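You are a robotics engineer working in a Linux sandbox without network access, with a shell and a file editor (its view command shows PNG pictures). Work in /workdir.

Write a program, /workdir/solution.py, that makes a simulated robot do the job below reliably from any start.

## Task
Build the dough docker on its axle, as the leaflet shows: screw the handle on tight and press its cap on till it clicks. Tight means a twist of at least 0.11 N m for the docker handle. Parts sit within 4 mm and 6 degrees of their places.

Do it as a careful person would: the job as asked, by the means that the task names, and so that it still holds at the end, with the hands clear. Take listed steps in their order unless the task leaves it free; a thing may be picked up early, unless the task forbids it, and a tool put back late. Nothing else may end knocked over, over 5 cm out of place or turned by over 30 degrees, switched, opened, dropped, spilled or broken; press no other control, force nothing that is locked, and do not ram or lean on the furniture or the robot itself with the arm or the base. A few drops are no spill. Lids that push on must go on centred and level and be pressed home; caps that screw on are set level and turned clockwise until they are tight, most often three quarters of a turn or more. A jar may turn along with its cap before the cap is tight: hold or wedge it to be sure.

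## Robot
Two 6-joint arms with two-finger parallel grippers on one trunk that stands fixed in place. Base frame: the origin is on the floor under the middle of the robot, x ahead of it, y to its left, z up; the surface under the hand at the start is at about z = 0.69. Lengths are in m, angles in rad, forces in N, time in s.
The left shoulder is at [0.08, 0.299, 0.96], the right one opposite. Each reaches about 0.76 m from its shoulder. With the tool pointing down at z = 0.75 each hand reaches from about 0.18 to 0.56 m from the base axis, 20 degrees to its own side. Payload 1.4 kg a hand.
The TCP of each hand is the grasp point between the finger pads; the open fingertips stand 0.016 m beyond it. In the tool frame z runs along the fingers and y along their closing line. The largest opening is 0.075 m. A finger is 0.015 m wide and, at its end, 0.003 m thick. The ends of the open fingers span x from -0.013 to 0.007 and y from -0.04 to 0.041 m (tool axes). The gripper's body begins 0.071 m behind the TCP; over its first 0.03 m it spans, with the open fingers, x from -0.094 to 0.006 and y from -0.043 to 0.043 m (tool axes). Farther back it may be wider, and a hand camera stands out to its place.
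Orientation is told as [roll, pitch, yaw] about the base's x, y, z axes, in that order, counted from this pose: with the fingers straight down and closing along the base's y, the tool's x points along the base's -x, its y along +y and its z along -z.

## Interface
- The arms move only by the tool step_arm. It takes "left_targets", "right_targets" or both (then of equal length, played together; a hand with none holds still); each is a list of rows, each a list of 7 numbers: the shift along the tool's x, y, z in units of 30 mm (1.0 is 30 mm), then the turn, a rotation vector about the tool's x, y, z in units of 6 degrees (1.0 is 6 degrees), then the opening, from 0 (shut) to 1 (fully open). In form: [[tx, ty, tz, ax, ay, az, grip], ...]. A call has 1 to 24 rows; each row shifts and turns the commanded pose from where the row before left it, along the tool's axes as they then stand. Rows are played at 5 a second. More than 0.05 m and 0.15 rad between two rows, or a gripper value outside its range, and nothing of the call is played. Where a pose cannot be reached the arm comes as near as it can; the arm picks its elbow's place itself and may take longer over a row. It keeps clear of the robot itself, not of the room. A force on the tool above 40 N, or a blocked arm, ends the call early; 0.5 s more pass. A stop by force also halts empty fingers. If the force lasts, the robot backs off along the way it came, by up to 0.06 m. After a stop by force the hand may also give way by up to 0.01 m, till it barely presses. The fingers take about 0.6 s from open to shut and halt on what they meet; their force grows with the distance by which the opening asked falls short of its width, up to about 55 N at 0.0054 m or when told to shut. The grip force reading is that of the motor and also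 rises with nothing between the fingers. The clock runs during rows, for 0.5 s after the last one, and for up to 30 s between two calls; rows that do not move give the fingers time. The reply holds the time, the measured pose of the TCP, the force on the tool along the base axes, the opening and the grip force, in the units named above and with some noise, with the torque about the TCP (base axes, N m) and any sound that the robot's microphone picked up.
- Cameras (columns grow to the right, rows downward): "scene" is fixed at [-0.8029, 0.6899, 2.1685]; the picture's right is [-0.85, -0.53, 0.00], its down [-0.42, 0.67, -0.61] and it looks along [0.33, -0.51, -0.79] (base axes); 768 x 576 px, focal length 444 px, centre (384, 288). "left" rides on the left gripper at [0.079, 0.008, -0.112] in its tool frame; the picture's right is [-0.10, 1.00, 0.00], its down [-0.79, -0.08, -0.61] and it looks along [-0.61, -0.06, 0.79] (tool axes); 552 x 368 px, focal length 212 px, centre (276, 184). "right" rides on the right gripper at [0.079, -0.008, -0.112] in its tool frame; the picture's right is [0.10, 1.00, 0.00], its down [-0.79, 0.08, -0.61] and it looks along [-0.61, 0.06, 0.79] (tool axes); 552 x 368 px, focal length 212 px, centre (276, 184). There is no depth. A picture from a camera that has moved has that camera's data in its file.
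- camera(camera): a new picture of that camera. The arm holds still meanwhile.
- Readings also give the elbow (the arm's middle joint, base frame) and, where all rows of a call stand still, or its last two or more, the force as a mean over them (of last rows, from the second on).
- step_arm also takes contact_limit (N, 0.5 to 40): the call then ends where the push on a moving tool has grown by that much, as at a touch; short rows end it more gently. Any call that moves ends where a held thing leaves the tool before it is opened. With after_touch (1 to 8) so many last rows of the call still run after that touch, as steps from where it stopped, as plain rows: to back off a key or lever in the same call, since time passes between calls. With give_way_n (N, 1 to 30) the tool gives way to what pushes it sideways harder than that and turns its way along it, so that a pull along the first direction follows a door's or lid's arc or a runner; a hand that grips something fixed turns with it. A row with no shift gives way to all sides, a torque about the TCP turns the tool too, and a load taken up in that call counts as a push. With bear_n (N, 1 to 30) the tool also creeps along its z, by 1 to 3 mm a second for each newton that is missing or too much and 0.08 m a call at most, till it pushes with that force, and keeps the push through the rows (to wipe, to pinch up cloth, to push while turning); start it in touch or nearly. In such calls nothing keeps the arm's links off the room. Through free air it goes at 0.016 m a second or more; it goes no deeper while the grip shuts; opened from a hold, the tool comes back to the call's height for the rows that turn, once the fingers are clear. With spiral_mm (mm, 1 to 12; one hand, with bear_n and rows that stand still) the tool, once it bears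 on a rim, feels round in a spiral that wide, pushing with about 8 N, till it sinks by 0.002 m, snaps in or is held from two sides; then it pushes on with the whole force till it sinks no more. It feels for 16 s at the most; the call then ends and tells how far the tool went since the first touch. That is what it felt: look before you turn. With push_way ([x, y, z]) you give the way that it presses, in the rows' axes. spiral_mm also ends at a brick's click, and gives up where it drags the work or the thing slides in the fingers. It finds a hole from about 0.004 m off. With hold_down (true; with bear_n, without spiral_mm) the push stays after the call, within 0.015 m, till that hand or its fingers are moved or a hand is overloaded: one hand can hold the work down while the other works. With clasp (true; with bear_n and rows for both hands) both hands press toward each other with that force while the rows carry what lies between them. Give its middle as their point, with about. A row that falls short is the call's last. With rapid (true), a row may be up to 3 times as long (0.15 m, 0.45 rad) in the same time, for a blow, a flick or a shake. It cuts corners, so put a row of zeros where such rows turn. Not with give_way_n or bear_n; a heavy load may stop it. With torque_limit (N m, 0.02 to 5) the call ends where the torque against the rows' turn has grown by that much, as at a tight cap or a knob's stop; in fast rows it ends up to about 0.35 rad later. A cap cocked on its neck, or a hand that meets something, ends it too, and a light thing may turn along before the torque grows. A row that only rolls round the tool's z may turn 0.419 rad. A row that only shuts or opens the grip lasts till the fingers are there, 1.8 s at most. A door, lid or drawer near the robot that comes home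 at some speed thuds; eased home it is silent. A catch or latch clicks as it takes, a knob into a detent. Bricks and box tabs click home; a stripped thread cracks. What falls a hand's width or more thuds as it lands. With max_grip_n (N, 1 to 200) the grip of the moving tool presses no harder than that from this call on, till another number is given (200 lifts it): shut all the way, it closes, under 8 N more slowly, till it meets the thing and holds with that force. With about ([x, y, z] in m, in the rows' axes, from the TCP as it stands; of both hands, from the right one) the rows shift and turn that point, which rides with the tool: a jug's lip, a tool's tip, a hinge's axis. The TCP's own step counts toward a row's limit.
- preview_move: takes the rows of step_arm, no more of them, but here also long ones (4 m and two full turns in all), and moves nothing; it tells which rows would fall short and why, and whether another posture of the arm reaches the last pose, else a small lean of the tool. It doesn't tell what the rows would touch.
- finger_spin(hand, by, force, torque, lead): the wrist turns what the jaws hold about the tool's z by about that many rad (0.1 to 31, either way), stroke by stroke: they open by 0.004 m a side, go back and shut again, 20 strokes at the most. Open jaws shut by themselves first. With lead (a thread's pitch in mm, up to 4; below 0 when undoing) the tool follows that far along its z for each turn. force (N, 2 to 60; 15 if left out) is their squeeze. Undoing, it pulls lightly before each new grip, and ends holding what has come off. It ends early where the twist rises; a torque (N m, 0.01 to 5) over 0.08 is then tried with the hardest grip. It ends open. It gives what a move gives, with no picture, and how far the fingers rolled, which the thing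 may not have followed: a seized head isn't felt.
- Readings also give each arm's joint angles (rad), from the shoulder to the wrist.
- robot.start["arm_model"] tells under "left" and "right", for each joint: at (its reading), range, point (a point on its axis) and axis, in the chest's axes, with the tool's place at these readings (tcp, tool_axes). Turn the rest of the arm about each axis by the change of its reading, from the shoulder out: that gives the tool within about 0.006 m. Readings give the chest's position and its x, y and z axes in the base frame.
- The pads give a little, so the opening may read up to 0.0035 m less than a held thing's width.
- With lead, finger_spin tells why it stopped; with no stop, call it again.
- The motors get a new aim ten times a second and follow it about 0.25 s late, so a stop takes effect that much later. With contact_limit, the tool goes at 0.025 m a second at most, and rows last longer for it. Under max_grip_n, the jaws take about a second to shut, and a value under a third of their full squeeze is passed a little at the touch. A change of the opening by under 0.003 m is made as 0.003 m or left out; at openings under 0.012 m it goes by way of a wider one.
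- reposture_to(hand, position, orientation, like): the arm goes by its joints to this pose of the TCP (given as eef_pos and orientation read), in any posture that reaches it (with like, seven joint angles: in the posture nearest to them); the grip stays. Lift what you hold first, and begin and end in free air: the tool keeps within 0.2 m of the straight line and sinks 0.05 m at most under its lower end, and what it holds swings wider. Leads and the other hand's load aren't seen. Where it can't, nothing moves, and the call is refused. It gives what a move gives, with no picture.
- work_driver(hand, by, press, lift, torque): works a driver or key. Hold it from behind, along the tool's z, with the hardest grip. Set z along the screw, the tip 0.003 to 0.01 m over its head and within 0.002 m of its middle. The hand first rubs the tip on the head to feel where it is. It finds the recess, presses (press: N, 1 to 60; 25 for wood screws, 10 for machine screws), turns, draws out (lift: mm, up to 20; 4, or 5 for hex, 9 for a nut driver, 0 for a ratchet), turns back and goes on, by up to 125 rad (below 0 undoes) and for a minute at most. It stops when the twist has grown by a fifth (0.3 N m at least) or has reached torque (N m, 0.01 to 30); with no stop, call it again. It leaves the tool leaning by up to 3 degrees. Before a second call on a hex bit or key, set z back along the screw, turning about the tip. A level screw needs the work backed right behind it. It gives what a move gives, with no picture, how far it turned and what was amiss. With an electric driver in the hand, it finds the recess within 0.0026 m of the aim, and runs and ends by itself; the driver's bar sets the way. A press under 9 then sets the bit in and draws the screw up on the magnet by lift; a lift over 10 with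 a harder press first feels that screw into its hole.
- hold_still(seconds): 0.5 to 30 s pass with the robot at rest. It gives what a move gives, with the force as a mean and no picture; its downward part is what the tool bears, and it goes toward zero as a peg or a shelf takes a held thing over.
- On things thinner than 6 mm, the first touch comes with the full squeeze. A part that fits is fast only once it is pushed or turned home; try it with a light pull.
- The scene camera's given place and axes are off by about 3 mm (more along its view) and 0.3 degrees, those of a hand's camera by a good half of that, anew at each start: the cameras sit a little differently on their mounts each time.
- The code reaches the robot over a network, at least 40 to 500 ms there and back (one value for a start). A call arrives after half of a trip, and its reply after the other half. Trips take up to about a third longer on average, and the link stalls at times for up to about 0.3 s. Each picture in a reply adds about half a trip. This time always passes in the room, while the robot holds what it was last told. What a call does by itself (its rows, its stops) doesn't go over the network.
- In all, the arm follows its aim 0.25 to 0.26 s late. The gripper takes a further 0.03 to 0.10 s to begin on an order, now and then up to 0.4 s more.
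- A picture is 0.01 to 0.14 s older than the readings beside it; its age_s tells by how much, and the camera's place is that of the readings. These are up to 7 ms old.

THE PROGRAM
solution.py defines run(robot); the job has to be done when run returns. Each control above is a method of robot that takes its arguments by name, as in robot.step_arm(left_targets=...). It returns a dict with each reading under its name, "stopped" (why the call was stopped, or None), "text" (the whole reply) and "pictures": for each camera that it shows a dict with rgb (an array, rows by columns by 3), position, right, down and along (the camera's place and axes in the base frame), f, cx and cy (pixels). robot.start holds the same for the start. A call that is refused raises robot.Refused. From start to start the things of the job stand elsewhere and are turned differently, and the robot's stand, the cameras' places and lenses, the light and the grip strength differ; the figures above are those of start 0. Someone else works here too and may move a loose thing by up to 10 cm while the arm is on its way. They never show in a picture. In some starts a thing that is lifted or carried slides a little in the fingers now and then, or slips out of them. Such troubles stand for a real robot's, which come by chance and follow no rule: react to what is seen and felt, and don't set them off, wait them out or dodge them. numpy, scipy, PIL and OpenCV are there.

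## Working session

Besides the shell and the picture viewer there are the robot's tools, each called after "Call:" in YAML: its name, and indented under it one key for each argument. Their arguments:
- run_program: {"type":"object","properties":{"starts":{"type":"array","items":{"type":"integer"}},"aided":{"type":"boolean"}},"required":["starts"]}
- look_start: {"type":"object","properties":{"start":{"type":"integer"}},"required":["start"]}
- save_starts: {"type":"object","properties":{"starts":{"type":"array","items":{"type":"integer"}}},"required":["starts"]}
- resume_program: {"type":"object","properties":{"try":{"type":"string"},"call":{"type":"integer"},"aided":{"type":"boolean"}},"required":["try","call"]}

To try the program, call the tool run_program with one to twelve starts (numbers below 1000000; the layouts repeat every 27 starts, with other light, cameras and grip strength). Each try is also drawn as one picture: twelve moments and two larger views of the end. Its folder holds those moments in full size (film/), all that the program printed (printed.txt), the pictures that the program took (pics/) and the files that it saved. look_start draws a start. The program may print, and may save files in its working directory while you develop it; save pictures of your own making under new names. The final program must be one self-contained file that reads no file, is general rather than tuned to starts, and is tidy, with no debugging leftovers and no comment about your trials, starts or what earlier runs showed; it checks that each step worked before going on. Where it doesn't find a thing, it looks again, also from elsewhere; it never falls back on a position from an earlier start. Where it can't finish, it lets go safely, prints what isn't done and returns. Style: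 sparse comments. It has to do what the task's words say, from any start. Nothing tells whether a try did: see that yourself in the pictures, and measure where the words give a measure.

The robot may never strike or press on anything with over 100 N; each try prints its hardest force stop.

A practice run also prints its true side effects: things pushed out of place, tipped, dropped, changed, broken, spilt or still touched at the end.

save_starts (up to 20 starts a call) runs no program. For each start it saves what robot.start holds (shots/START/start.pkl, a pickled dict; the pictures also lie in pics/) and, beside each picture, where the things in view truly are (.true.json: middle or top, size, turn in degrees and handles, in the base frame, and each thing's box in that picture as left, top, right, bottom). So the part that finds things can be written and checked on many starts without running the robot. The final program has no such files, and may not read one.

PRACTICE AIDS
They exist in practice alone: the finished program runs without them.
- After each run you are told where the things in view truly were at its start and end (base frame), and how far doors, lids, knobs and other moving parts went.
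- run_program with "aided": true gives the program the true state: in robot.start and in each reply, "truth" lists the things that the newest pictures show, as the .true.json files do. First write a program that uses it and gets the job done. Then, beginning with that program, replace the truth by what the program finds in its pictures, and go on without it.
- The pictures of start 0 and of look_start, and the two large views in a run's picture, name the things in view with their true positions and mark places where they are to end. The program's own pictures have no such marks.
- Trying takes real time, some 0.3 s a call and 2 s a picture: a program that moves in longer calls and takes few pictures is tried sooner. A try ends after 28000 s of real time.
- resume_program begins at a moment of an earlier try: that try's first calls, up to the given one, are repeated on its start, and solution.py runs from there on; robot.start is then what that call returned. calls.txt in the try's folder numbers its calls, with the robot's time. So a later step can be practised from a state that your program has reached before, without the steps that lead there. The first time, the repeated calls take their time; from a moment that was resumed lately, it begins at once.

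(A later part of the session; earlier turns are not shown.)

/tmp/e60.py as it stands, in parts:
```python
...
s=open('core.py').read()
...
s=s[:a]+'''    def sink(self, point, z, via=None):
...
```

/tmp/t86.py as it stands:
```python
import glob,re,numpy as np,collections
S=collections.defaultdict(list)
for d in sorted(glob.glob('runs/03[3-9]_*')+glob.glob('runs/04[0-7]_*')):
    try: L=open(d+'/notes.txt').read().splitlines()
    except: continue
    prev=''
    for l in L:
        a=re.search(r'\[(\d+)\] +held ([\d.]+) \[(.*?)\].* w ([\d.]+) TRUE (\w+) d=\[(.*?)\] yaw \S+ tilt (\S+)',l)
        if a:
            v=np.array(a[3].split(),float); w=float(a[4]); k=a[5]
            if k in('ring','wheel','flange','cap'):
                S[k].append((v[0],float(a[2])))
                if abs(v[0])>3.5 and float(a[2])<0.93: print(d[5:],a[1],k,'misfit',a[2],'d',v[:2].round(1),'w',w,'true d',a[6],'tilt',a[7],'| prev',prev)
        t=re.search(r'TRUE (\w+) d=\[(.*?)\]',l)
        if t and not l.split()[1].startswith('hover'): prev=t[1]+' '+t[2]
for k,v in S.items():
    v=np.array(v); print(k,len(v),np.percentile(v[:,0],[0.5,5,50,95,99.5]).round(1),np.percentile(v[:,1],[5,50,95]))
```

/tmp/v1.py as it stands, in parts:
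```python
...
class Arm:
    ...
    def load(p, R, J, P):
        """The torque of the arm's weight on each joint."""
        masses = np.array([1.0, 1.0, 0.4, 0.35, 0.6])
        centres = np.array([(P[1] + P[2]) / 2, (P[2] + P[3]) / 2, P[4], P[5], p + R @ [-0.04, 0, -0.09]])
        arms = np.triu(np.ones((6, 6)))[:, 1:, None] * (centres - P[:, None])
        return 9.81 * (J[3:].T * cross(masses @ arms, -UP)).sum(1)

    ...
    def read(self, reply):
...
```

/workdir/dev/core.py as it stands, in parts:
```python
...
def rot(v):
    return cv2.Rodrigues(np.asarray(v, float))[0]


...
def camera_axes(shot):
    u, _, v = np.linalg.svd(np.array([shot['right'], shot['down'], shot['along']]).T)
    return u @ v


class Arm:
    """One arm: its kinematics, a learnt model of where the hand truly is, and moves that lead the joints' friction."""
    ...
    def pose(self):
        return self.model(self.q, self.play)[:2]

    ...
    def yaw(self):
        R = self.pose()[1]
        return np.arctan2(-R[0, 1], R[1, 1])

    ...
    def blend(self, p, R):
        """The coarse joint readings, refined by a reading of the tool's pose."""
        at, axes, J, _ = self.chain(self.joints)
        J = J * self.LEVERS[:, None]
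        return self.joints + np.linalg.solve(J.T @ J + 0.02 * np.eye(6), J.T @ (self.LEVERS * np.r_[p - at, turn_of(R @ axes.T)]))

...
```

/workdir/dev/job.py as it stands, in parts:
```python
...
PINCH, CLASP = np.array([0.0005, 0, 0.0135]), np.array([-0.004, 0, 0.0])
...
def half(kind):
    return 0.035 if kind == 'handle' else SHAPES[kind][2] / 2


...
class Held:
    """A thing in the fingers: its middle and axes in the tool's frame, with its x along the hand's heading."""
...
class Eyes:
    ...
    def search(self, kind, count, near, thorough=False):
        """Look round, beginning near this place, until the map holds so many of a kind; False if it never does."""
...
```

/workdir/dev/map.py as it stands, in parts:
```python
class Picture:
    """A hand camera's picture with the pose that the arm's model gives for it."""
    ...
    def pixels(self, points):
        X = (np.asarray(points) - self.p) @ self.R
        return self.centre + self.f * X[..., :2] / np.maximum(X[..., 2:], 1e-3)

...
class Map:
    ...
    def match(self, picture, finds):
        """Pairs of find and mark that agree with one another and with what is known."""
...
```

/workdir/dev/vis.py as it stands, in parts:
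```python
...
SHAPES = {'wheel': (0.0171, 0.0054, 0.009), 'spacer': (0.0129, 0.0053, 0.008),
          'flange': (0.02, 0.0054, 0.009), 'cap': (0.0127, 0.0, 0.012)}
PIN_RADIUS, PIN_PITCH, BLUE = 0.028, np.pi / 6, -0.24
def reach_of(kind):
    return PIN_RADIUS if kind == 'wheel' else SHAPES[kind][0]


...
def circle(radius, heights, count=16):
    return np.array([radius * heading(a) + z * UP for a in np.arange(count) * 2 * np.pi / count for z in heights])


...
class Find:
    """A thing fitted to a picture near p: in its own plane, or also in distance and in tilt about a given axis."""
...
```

```bash
cd /workdir; python3 /tmp/t86.py | cut -c1-170 | tail -70
```

```text
035_start11 52 flange misfit 0.6568 d [-4.1 -0. ] w 0.037 true d -6.3  5.4  6.3 tilt 2 | prev flange -0.9  0.1  0.5
035_start11 665 flange misfit 0.831 d [-4.   1.9] w 0.0372 true d 4.8 1.6 3.1 tilt 0 | prev flange  8.8 -1.8  0.3
036_start14 345 ring misfit 0.7216 d [-6.9  0.7] w 0.0239 true d -8.7 10.4  1.4 tilt 1 | prev ring -4.2  4.9  0.5
036_start14 348 ring misfit 0.6752 d [ 8.1 -0.4] w 0.0239 true d -2.7  5.6 -0.7 tilt 0 | prev ring -8.7 10.4  1.4
036_start14 645 ring misfit 0.7597 d [-6.5  0.9] w 0.0239 true d -6.9 11.4  1.1 tilt 0 | prev ring -3.   3.4  0. 
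036_start14 649 ring misfit 0.6781 d [ 8.3 -0.6] w 0.0239 true d -2.7  6.2  1.3 tilt 0 | prev ring -6.9 11.4  1.1
036_start66 184 ring misfit 0.7299 d [-6.3  1. ] w 0.0244 true d -4.7 -1.5  0.2 tilt 0 | prev ring  0.2 -6.2 -0. 
036_start66 187 ring misfit 0.6659 d [ 8. -1.] w 0.0244 true d  3.5 -5.1  0.2 tilt 0 | prev ring -4.7 -1.5  0.2
037_start56 250 ring misfit 0.8433 d [ 8.1 -0.4] w 0.024 true d  5.8 -9.1  1.  tilt 0 | prev ring  0.5 -2.6  0. 
037_start56 252 ring misfit 0.6473 d [-8.2  0.7] w 0.024 true d  2.6 -3.2  0.4 tilt 0 | prev ring  5.8 -9.1  1. 
037_start59 233 ring misfit 0.7079 d [ 3.6 -0.6] w 0.0244 true d -37.5 -21.    1.4 tilt 0 | prev ring -37.  -20.5   0. 
037_start64 500 ring misfit 0.9238 d [-7.8  3.3] w 0.0248 true d -8.  10.3  1.4 tilt 0 | prev ring -3.   4.2 -0. 
037_start64 537 ring misfit 0.7437 d [ 8.5 -0.3] w 0.0248 true d -5.7  4.7  1.5 tilt 1 | prev ring -11.9  11.5   1.7
037_start71 828 ring misfit 0.7261 d [-7.   0.5] w 0.024 true d -9.2  1.4  0.7 tilt 0 | prev ring -1.9  1.2 -0. 
037_start71 831 ring misfit 0.6416 d [ 8.1 -0.1] w 0.024 true d -0.1  2.9  0.2 tilt 1 | prev ring -9.2  1.4  0.7
037_start80 116 flange misfit 0.8635 d [-9.1  1.4] w 0.0366 true d -8.2  7.7  8.1 tilt 1 | prev flange -0.3  2.2  0.5
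037_start80 119 flange misfit 0.9213 d [6.6 0.2] w 0.0366 true d 0.3 6.1 8.  tilt 1 | prev flange -8.2  7.7  8.1
037_start80 121 flange misfit 0.8726 d [-5.1  0.5] w 0.0366 true d -2.4 10.   7.3 tilt 1 | prev flange 0.3 6.1 8. 
037_start80 126 flange misfit 0.9129 d [ 5.1 -0.2] w 0.0366 true d 0.3 5.3 6.6 tilt 1 | prev flange -2.4 10.   7.3
037_start80 128 flange misfit 0.8841 d [-5.9 -1.3] w 0.0366 true d -5.1  8.8  7.3 tilt 1 | prev flange 0.3 5.3 6.6
037_start80 133 flange misfit 0.9064 d [5.7 1.3] w 0.0366 true d -0.3  6.   6.7 tilt 2 | prev flange -5.1  8.8  7.3
037_start80 390 ring misfit 0.7509 d [-6.   1.3] w 0.0248 true d -5.  -1.6  0.8 tilt 0 | prev ring 0.5 2.  0.1
037_start80 393 ring misfit 0.8577 d [4.9 0.6] w 0.0248 true d -1.5  1.   1.4 tilt 1 | prev ring -5.  -1.6  0.8
038_start108 262 wheel misfit 0.8689 d [ 3.5 -0.3] w 0.0316 true d 6.  1.3 0.4 tilt 6 | prev wheel  4.7  1.1 -0.4
038_start114 56 flange misfit 0.8737 d [-8.3  1.2] w 0.0368 true d  4.3 10.8  8.7 tilt 1 | prev flange 5.6 3.7 0.4
038_start117 428 ring misfit 0.7197 d [-4.   0.7] w 0.0238 true d 0.5 7.1 3.8 tilt 1 | prev ring 2.5 2.4 0.4
040_start1004 143 ring misfit 0.7019 d [-6.9  0.9] w 0.0239 true d -13.1   0.    1.1 tilt 0 | prev ring -8.7 -5.5  0.2
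040_start1004 259 ring misfit 0.7021 d [-5.7  1. ] w 0.0239 true d -11.1   2.1   0.9 tilt 0 | prev ring -7.2 -3.5  0.2
040_start1004 274 ring misfit 0.7202 d [ 8.4 -0.9] w 0.0239 true d -7.  -3.8  1.  tilt 0 | prev ring -12.    2.4   0.9
040_start1004 495 ring misfit 0.5948 d [3.6 0.3] w 0.0249 true d -5.4 -5.2 -0.  tilt 0 | prev ring -6.8 -4.2  0.3
040_start1004 885 cap misfit 0.775 d [ 5.8 -5.6] w 0.0245 true d -13.8  -2.7   0.9 tilt 0 | prev cap -7.2  1.5  0.7
040_start1011 175 ring misfit 0.6217 d [-7.4  1.3] w 0.0242 true d -4.5  4.2 -0.4 tilt 1 | prev ring  0.9 -0.4 -0. 
040_start1011 287 ring misfit 0.7388 d [-6.7  0.7] w 0.0246 true d -5.9  1.3 -0.2 tilt 0 | prev ring  1.1 -1.4  0. 
040_start1011 410 ring misfit 0.6265 d [-7.   0.9] w 0.025 true d -5.4  4.6  0.5 tilt 0 | prev ring -0.2 -0.4  0. 
040_start1011 519 ring misfit 0.6794 d [-6.7  0.8] w 0.025 true d -5.1  4.   0.3 tilt 1 | prev ring  0.2 -1.3  0. 
040_start1011 761 ring misfit 0.6335 d [-7.1  0.9] w 0.0238 true d -4.3  5.6  0.4 tilt 0 | prev ring -0.6 -1.1  0. 
040_start1019 490 wheel misfit 0.7789 d [ 5.  -0.2] w 0.0313 true d -4.4 -1.3  0.5 tilt 1 | prev wheel -2.6  1.5  0.5
040_start1025 443 ring misfit 0.9156 d [-8.1  0.8] w 0.0238 true d -9.  -5.6  2.1 tilt 1 | prev ring -2.7  0.1  0.9
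040_start1031 232 ring misfit 0.8508 d [-6.   0.3] w 0.024 true d -14.6   2.8   1.3 tilt 0 | prev ring -7.  -0.1  0.1
040_start1031 237 ring misfit 0.7899 d [ 8.4 -0.4] w 0.024 true d -7.5  0.7  0.6 tilt 0 | prev ring -12.6   6.3   1.3
044_start226 360 ring misfit 0.7 d [-6.3 -1. ] w 0.0238 true d -8.9 -4.1  0.7 tilt 1 | prev ring -2.6 -3.1 -0.3
044_start226 447 ring misfit 0.6937 d [-6.9 -0.2] w 0.0238 true d -9.5 -6.3  0.8 tilt 0 | prev ring -3.4 -4.6  0. 
044_start226 545 ring misfit 0.7273 d [-6.1 -0.1] w 0.0238 true d -10.7  -2.9  -0.  tilt 0 | prev ring -5.6 -5.8  0.5
044_start233 173 ring misfit 0.6712 d [-6.7  1. ] w 0.024 true d -9.7  1.2  0.5 tilt 0 | prev ring -2.8 -3.5 -0.1
044_start233 178 ring misfit 0.6871 d [8.6 0.7] w 0.024 true d -0.5  0.7 -0.8 tilt 0 | prev ring -7.   5.6 -0.9
044_start233 275 ring misfit 0.7093 d [-6.6  0.8] w 0.024 true d -8.8  6.   0.4 tilt 0 | prev ring -3.8 -0.8  0.1
044_start233 278 ring misfit 0.6008 d [7.8 0. ] w 0.024 true d -1.6  0.1  0.1 tilt 0 | prev ring -8.8  6.   0.4
044_start233 557 ring misfit 0.687 d [-7.5  0.4] w 0.0243 true d -8.3  6.3  0.1 tilt 0 | prev ring -3.1  0.9  0.1
044_start233 561 ring misfit 0.6809 d [8.5 0.8] w 0.0243 true d -1.   1.2  0.5 tilt 0 | prev ring -7.3  6.8  0.6
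044_start239 124 ring misfit 0.7206 d [-5.5  0.6] w 0.0244 true d -12.9   2.    0.4 tilt 1 | prev ring -6.1 -2.5  0. 
044_start239 144 ring misfit 0.7504 d [ 8.4 -0.1] w 0.0244 true d -3.4 -1.6  1.3 tilt 1 | prev ring -9.9  3.7  0.8
047_start2012 564 ring misfit 0.7086 d [-5.6 -1.7] w 0.0242 true d -11.6   1.1   0.7 tilt 0 | prev ring -3.6 -3.7  0.1
047_start260 150 ring misfit 0.6745 d [-7.1  0.6] w 0.0239 true d -6.8  1.6  0.8 tilt 0 | prev ring -1.1 -0.8 -0.5
047_start260 155 ring misfit 0.6958 d [ 8.2 -0.8] w 0.0239 true d -0.8 -0.2  0.4 tilt 0 | prev ring -4.4  7.1 -0.6
047_start260 253 ring misfit 0.7282 d [-6.   0.5] w 0.0243 true d -6.5  7.1  1.3 tilt 0 | prev ring -1.4  0.8  0.1
047_start260 256 ring misfit 0.6298 d [8.  0.1] w 0.0243 true d 1.1 1.9 0.1 tilt 0 | prev ring -6.5  7.1  1.3
047_start260 378 ring misfit 0.6637 d [-6.8 -0.7] w 0.0244 true d -8.1 -2.4  1.  tilt 0 | prev ring -1.6 -0.1 -0. 
047_start265 132 ring misfit 0.8298 d [-8.1 -1.1] w 0.0239 true d -12.8  -6.9   0.9 tilt 0 | prev ring -3.  -7.6 -0. 
047_start265 135 ring misfit 0.8616 d [-3.7  0.6] w 0.0237 true d -11.7   1.8   4.6 tilt 0 | prev ring -12.8  -6.9   0.9
047_start265 157 ring misfit 0.8037 d [9.1 1. ] w 0.0237 true d -6.1 -3.5  3.8 tilt 1 | prev ring -12.8   2.    3.4
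047_start269 180 ring misfit 0.6737 d [-6.   0.6] w 0.0248 true d  2.6 10.1  1.5 tilt 0 | prev ring  0.2  2.4 -0.2
047_start269 185 ring misfit 0.7223 d [9.1 0.9] w 0.0248 true d 1.1 0.8 0.7 tilt 0 | prev ring -5.3  7.5  1.4
047_start269 312 ring misfit 0.6691 d [-6.6  0.8] w 0.0248 true d -4.8  6.   1.1 tilt 0 | prev ring 0.8 0.2 0.2
047_start269 316 ring misfit 0.7554 d [8.6 0.5] w 0.0248 true d 1.4 2.  1.3 tilt 0 | prev ring -4.7  7.9  0.8
047_start269 798 cap misfit 0.7045 d [4.6 0.1] w 0.0246 true d -0.8 -0.3  0.2 tilt 0 | prev cap -0.2  1.9 -0.2
047_start270 457 ring misfit 0.69 d [-6.4  0.4] w 0.0248 true d -4.8 -3.9  0.6 tilt 0 | prev ring  0.1 -2.3  0. 
ring 1421 [-7.1 -0.7  0.   1.9  8.4] [0.5768 0.6953 0.8032]
cap 140 [-2.4 -1.   0.   2.6  5. ] [0.491175 0.72085  0.83285 ]
flange 508 [-5.5 -1.  -0.   1.6  4.2] [0.589965 0.7685   0.8761  ]
wheel 1225 [-2.2 -1.4 -0.1  0.6  2.1] [0.5423  0.6685  0.81196]
```

```bash
mkdir -p /tmp/held && cat > /tmp/t87.py <<'EOF'
"""Collect pictures with a held flat part."""
import glob,re,pickle,numpy as np,sys
out=[]
for d in sorted(glob.glob('/workdir/runs/03[6-8]_*')+glob.glob('/workdir/runs/04[0-7]_*')):
    try:
        L=open(d+'/notes.txt').read().splitlines(); log=pickle.load(open(d+'/log.pkl','rb'))
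    except Exception as e: continue
    start={k:v for k,v in log[0][2].items()}
    start['pictures']={s:{k:v for k,v in c.items() if k!='rgb'} for s,c in start['pictures'].items()}
    items=[]; shut=None; ep=0; mid={'left':0.,'right':0.}
    for l in L:
        a=re.match(r'\[(\d+)\] shut (\S+) \[(.*?)\]',l)
        if a: shut=(int(a[1]),np.array(a[3].split(),float)); ep+=1
        a=re.match(r'\[(\d+)\] +middle (\w+) (\S+)',l)
        if a: mid[a[2]]=float(a[3])*1e-3
        a=re.search(r'\[(\d+)\] +held ([\d.]+) \[(.*?)\].* w ([\d.]+) TRUE (\w+) d=\[(.*?)\] yaw \S+ tilt (\S+)',l)
        if a and shut and a[5] in('ring','wheel','flange','cap'):
            n=int(a[1]); name,kw,r=log[n]
            if name!='camera': continue
            side=kw['camera']
            items.append(dict(n=n,ep=ep,kind={'ring':'spacer'}.get(a[5],a[5]),misfit=float(a[2]),d=np.array(a[3].split(),float),w=float(a[4]),side=side,
                 shot=r['pictures'][side],shut=shut[1],mid=mid[side],at={k:v for k,v in log[shut[0]][2].items() if k.startswith(side)},last={k:v for k,v in log[n-1][2].items() if k.startswith(side)}))
    out.append((d.split('/')[-1],start,items))
pickle.dump(out,open('/tmp/held/set.pkl','wb'))
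print(len(out),sum(len(i) for _,_,i in out))
EOF
cd /workdir; python3 /tmp/t87.py; ls -la /tmp/held; df -h /tmp | tail -1
```

```text
49 2823
total 850452
drwxr-xr-x 2 agent agent      4096 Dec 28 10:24 .
drwxrwxrwt 9 root  root      12288 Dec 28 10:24 ..
-rw-r--r-- 1 agent agent 870839887 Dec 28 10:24 set.pkl
/dev/vda        252G   19G   63G  23% /
```

```bash
cat > /tmp/h0.py <<'EOF'
import sys,pickle,numpy as np,cv2,os,itertools
np.set_printoptions(precision=2,suppress=True,linewidth=200)
src=''.join(open('/workdir/dev/'+f).read() for f in ('core.py','map.py','vis.py','solid.py','room.py','job.py'))
src='\n'.join(l for l in src.split('\n') if not l.endswith('#D'))
G={'__name__':'s'}; exec(src,G); globals().update({k:v for k,v in G.items() if not k.startswith('__')})
class R_: pass
def episodes(kinds,runs=None):
    for name,start,items in pickle.load(open('/tmp/held/set.pkl','rb')):
        if runs and not any(r in name for r in runs): continue
        r=R_(); r.start=start; r.Refused=Exception
        arms={s:Arm(r,s) for s in ('left','right')}
        for ep,group in itertools.groupby(items,key=lambda i:i['ep']):
            group=list(group); it=group[0]
            if it['kind'] not in kinds: continue
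            arm=arms[it['side']]; arm.read(it['at']); arm.middle=it['mid']; at,R=arm.pose()
            held=Held(it['kind'],(PINCH-it['shut']*1e-3@R)*[1,0,1],R.T@rot([0,0,arm.yaw()]))
            def pics(group=group,arm=arm):
                for it in group:
                    arm.read(it['last']); shot=dict(it['shot']); shot['rgb']=cv2.imdecode(shot['rgb'],1)
                    R=camera_axes(shot)@arm.eye_axes.T
                    yield it,Picture(shot,arm,arm.blend(shot['position']-R@arm.eye,R))
            yield name,arm,held,pics()
def fit_from(picture,kind,p,up,spin=0.0):
    bounds = circle(reach_of(kind) + 0.005, (-0.007, 0.007)) @ up.T
    return bounds
EOF
cat > /tmp/h1.py <<'EOF'
exec(open('/tmp/h0.py').read())
tiles=[]
want={('040_start1011',175),('040_start1011',287),('047_start260',150),('047_start269',180),('047_start265',132),('047_start265',135),('037_start56',250),('037_start64',500),('037_start80',116),('038_start114',56),('040_start1025',443),('036_start14',345)}
for name,arm,held,pics in episodes(('spacer','flange'),{w[0] for w in want}):
    for it,pic in pics:
        if (name,it['n']) not in want: continue
        p,R=pic.tcp,pic.tool; P=p+R@held.p; up=R@held.axes
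        f=Find(pic,held.kind,P,up,spin=PIN_PITCH/2)
        print(name,it['n'],it['d'],'now',((f.p-P)@up*1e3),round(f.misfit,3))
        c=np.round(pic.pixels(P)).astype(int); S=5; w=42
        im=cv2.resize(pic.rgb[c[1]-w:c[1]+w,c[0]-w:c[0]+w].astype(np.uint8),None,fx=S,fy=S,interpolation=cv2.INTER_CUBIC)
        for q,col in ((P,(0,255,0)),(f.p,(255,0,0))):
            uv=(pic.pixels(q+circle(SHAPES[held.kind][0],[half(held.kind)],40)@up.T)-c+w+0.5)*S
            for u in uv: cv2.circle(im,tuple(np.round(u).astype(int).tolist()),1,col,-1)
        m=cv2.resize(pic.free[c[1]-w:c[1]+w,c[0]-w:c[0]+w].astype(np.uint8),None,fx=S,fy=S,interpolation=cv2.INTER_NEAREST)
        cv2.drawContours(im,cv2.findContours(m,cv2.RETR_LIST,cv2.CHAIN_APPROX_NONE)[0],-1,(255,255,0),1)
        cv2.putText(im,name+' %d'%it['n'],(4,14),0,0.5,(255,255,255),1)
        tiles.append(im)
while len(tiles)%4: tiles.append(tiles[0]*0)
cv2.imwrite('/tmp/v155.png',np.vstack([np.hstack(tiles[i:i+4]) for i in range(0,len(tiles),4)])[...,::-1])
EOF
python3 /tmp/h1.py
```

```text
036_start14 345 [-6.91  0.7   0.  ] now [-0.27  0.73  0.  ] 0.577
037_start56 250 [ 8.07 -0.39 -0.  ] now [-0.7   0.01 -0.  ] 0.826
037_start80 116 [-9.13  1.39 -0.  ] now [-10.15   2.93   0.  ] 0.893
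038_start114 56 [-8.32  1.16 -0.  ] now [-5.83 -1.25 -0.  ] 0.864
040_start1011 175 [-7.42  1.25  0.  ] now [-5.83  1.55 -0.  ] 0.664
040_start1011 287 [-6.73  0.7  -0.  ] now [-4.67  0.8   0.  ] 0.788
040_start1025 443 [-8.07  0.76  0.  ] now [-1.57  0.51 -0.  ] 0.716
047_start260 150 [-7.11  0.56  0.  ] now [-6.4  1.   0. ] 0.679
047_start265 132 [-8.1  -1.14  0.  ] now [ 1.34 -0.04  0.  ] 0.747
047_start265 135 [-3.71  0.64  0.  ] now [-4.2  -0.42 -0.  ] 0.775
047_start269 180 [-6.01  0.57 -0.  ] now [ 3.54 -0.72  0.  ] 0.502
```

View /tmp/v155.png

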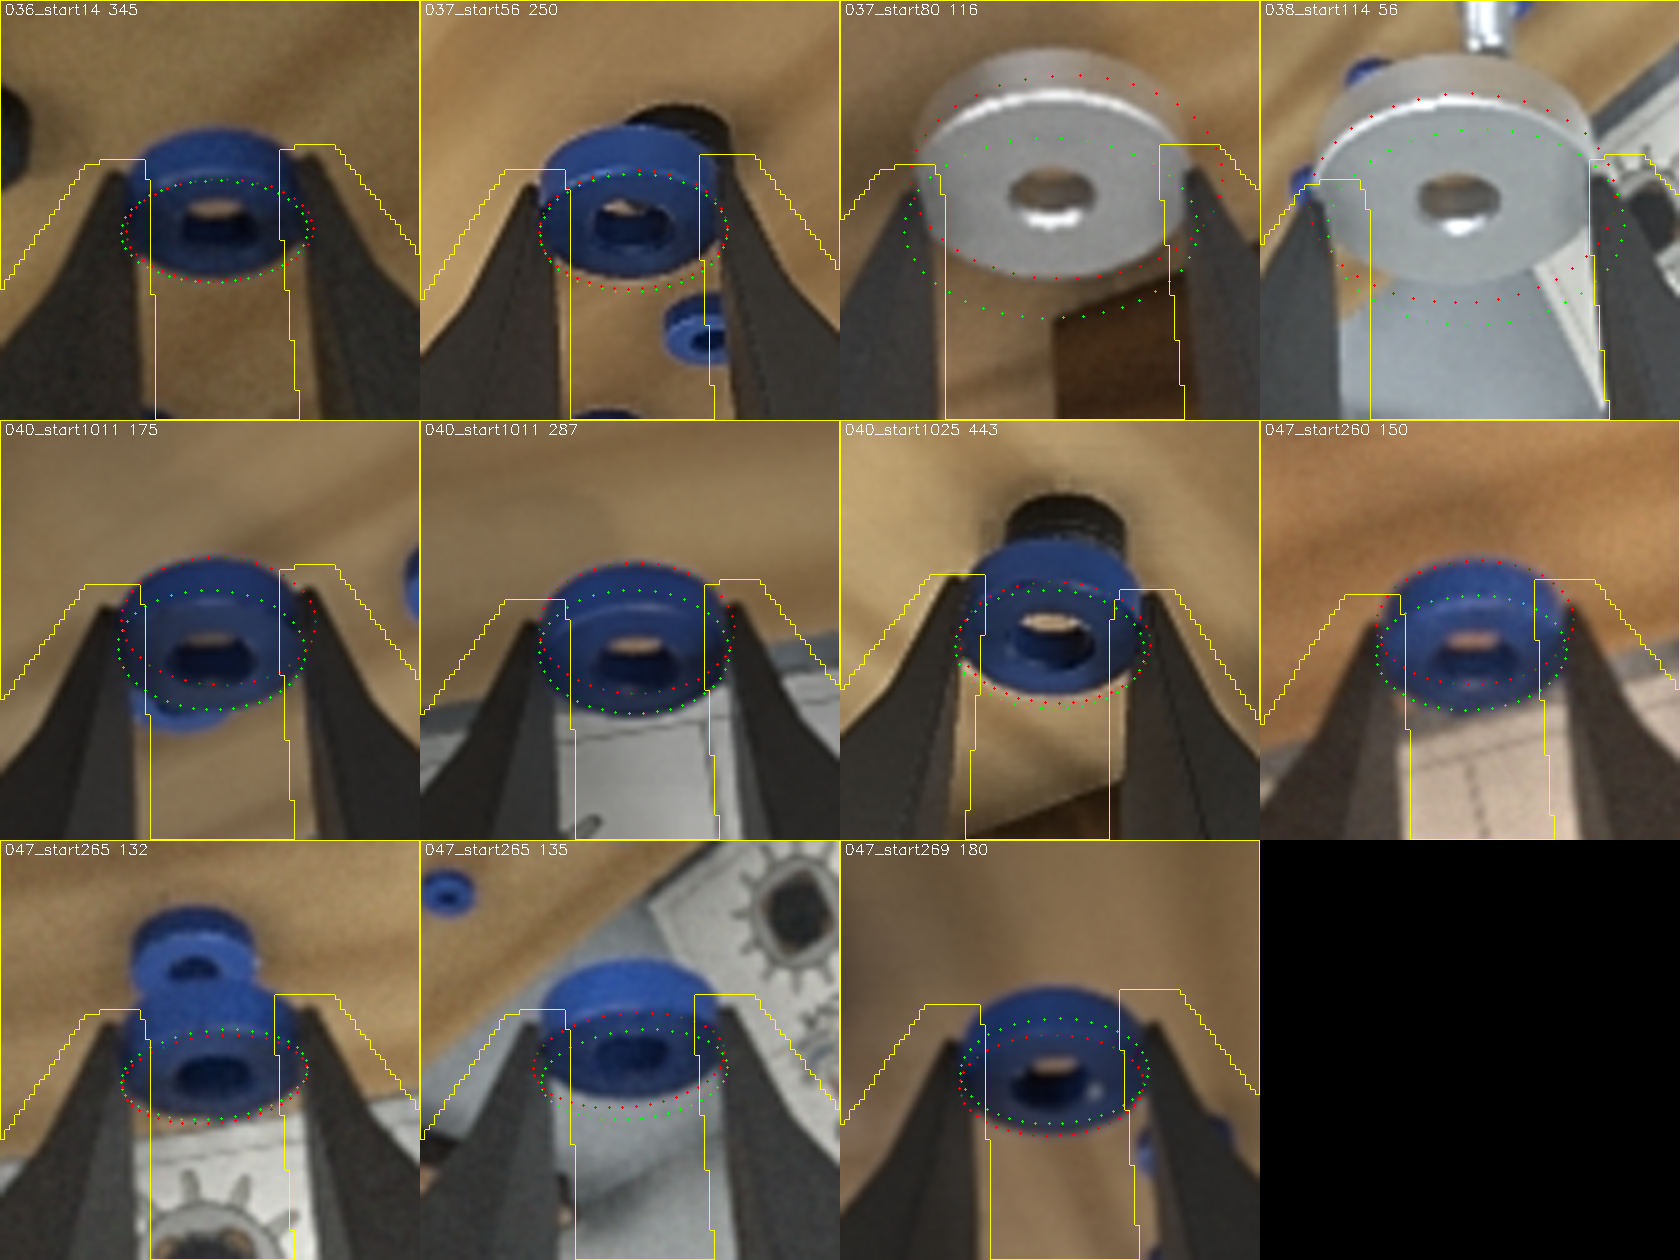

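```bash
cat > /tmp/h2.py <<'EOF'
exec(open('/tmp/h0.py').read())
res=[]
kinds=sys.argv[1].split(',')
for name,arm,held,pics in episodes(kinds):
    for k,(it,pic) in enumerate(pics):
        if k>2: break
        p,R=pic.tcp,pic.tool; P=p+R@held.p; up=R@held.axes
        row=[]
        for off,reach in ((0,0.004),(0,-0.0015),(0.004,-0.0015),(-0.004,-0.0015),(0,0.0)):
            f=Find(pic,held.kind,P+off*up[:,0],up,spin=PIN_PITCH/2,reach=reach)
            row.append([*((f.p-P)@up*1e3)[:2],f.misfit])
        res.append((name,it['n'],k,it['d'][0],np.array(row)))
pickle.dump(res,open('/tmp/held/scan_%s.pkl'%kinds[0],'wb'))
EOF
cd /tmp; (time python3 /tmp/h2.py spacer) > /tmp/h2a.out 2>&1 & (time python3 /tmp/h2.py flange,cap) > /tmp/h2b.out 2>&1; wait; cat /tmp/h2a.out /tmp/h2b.out
```

```text
real	3m57.766s
user	3m52.919s
sys	0m3.371s

real	2m9.707s
user	2m6.842s
sys	0m1.669s
```

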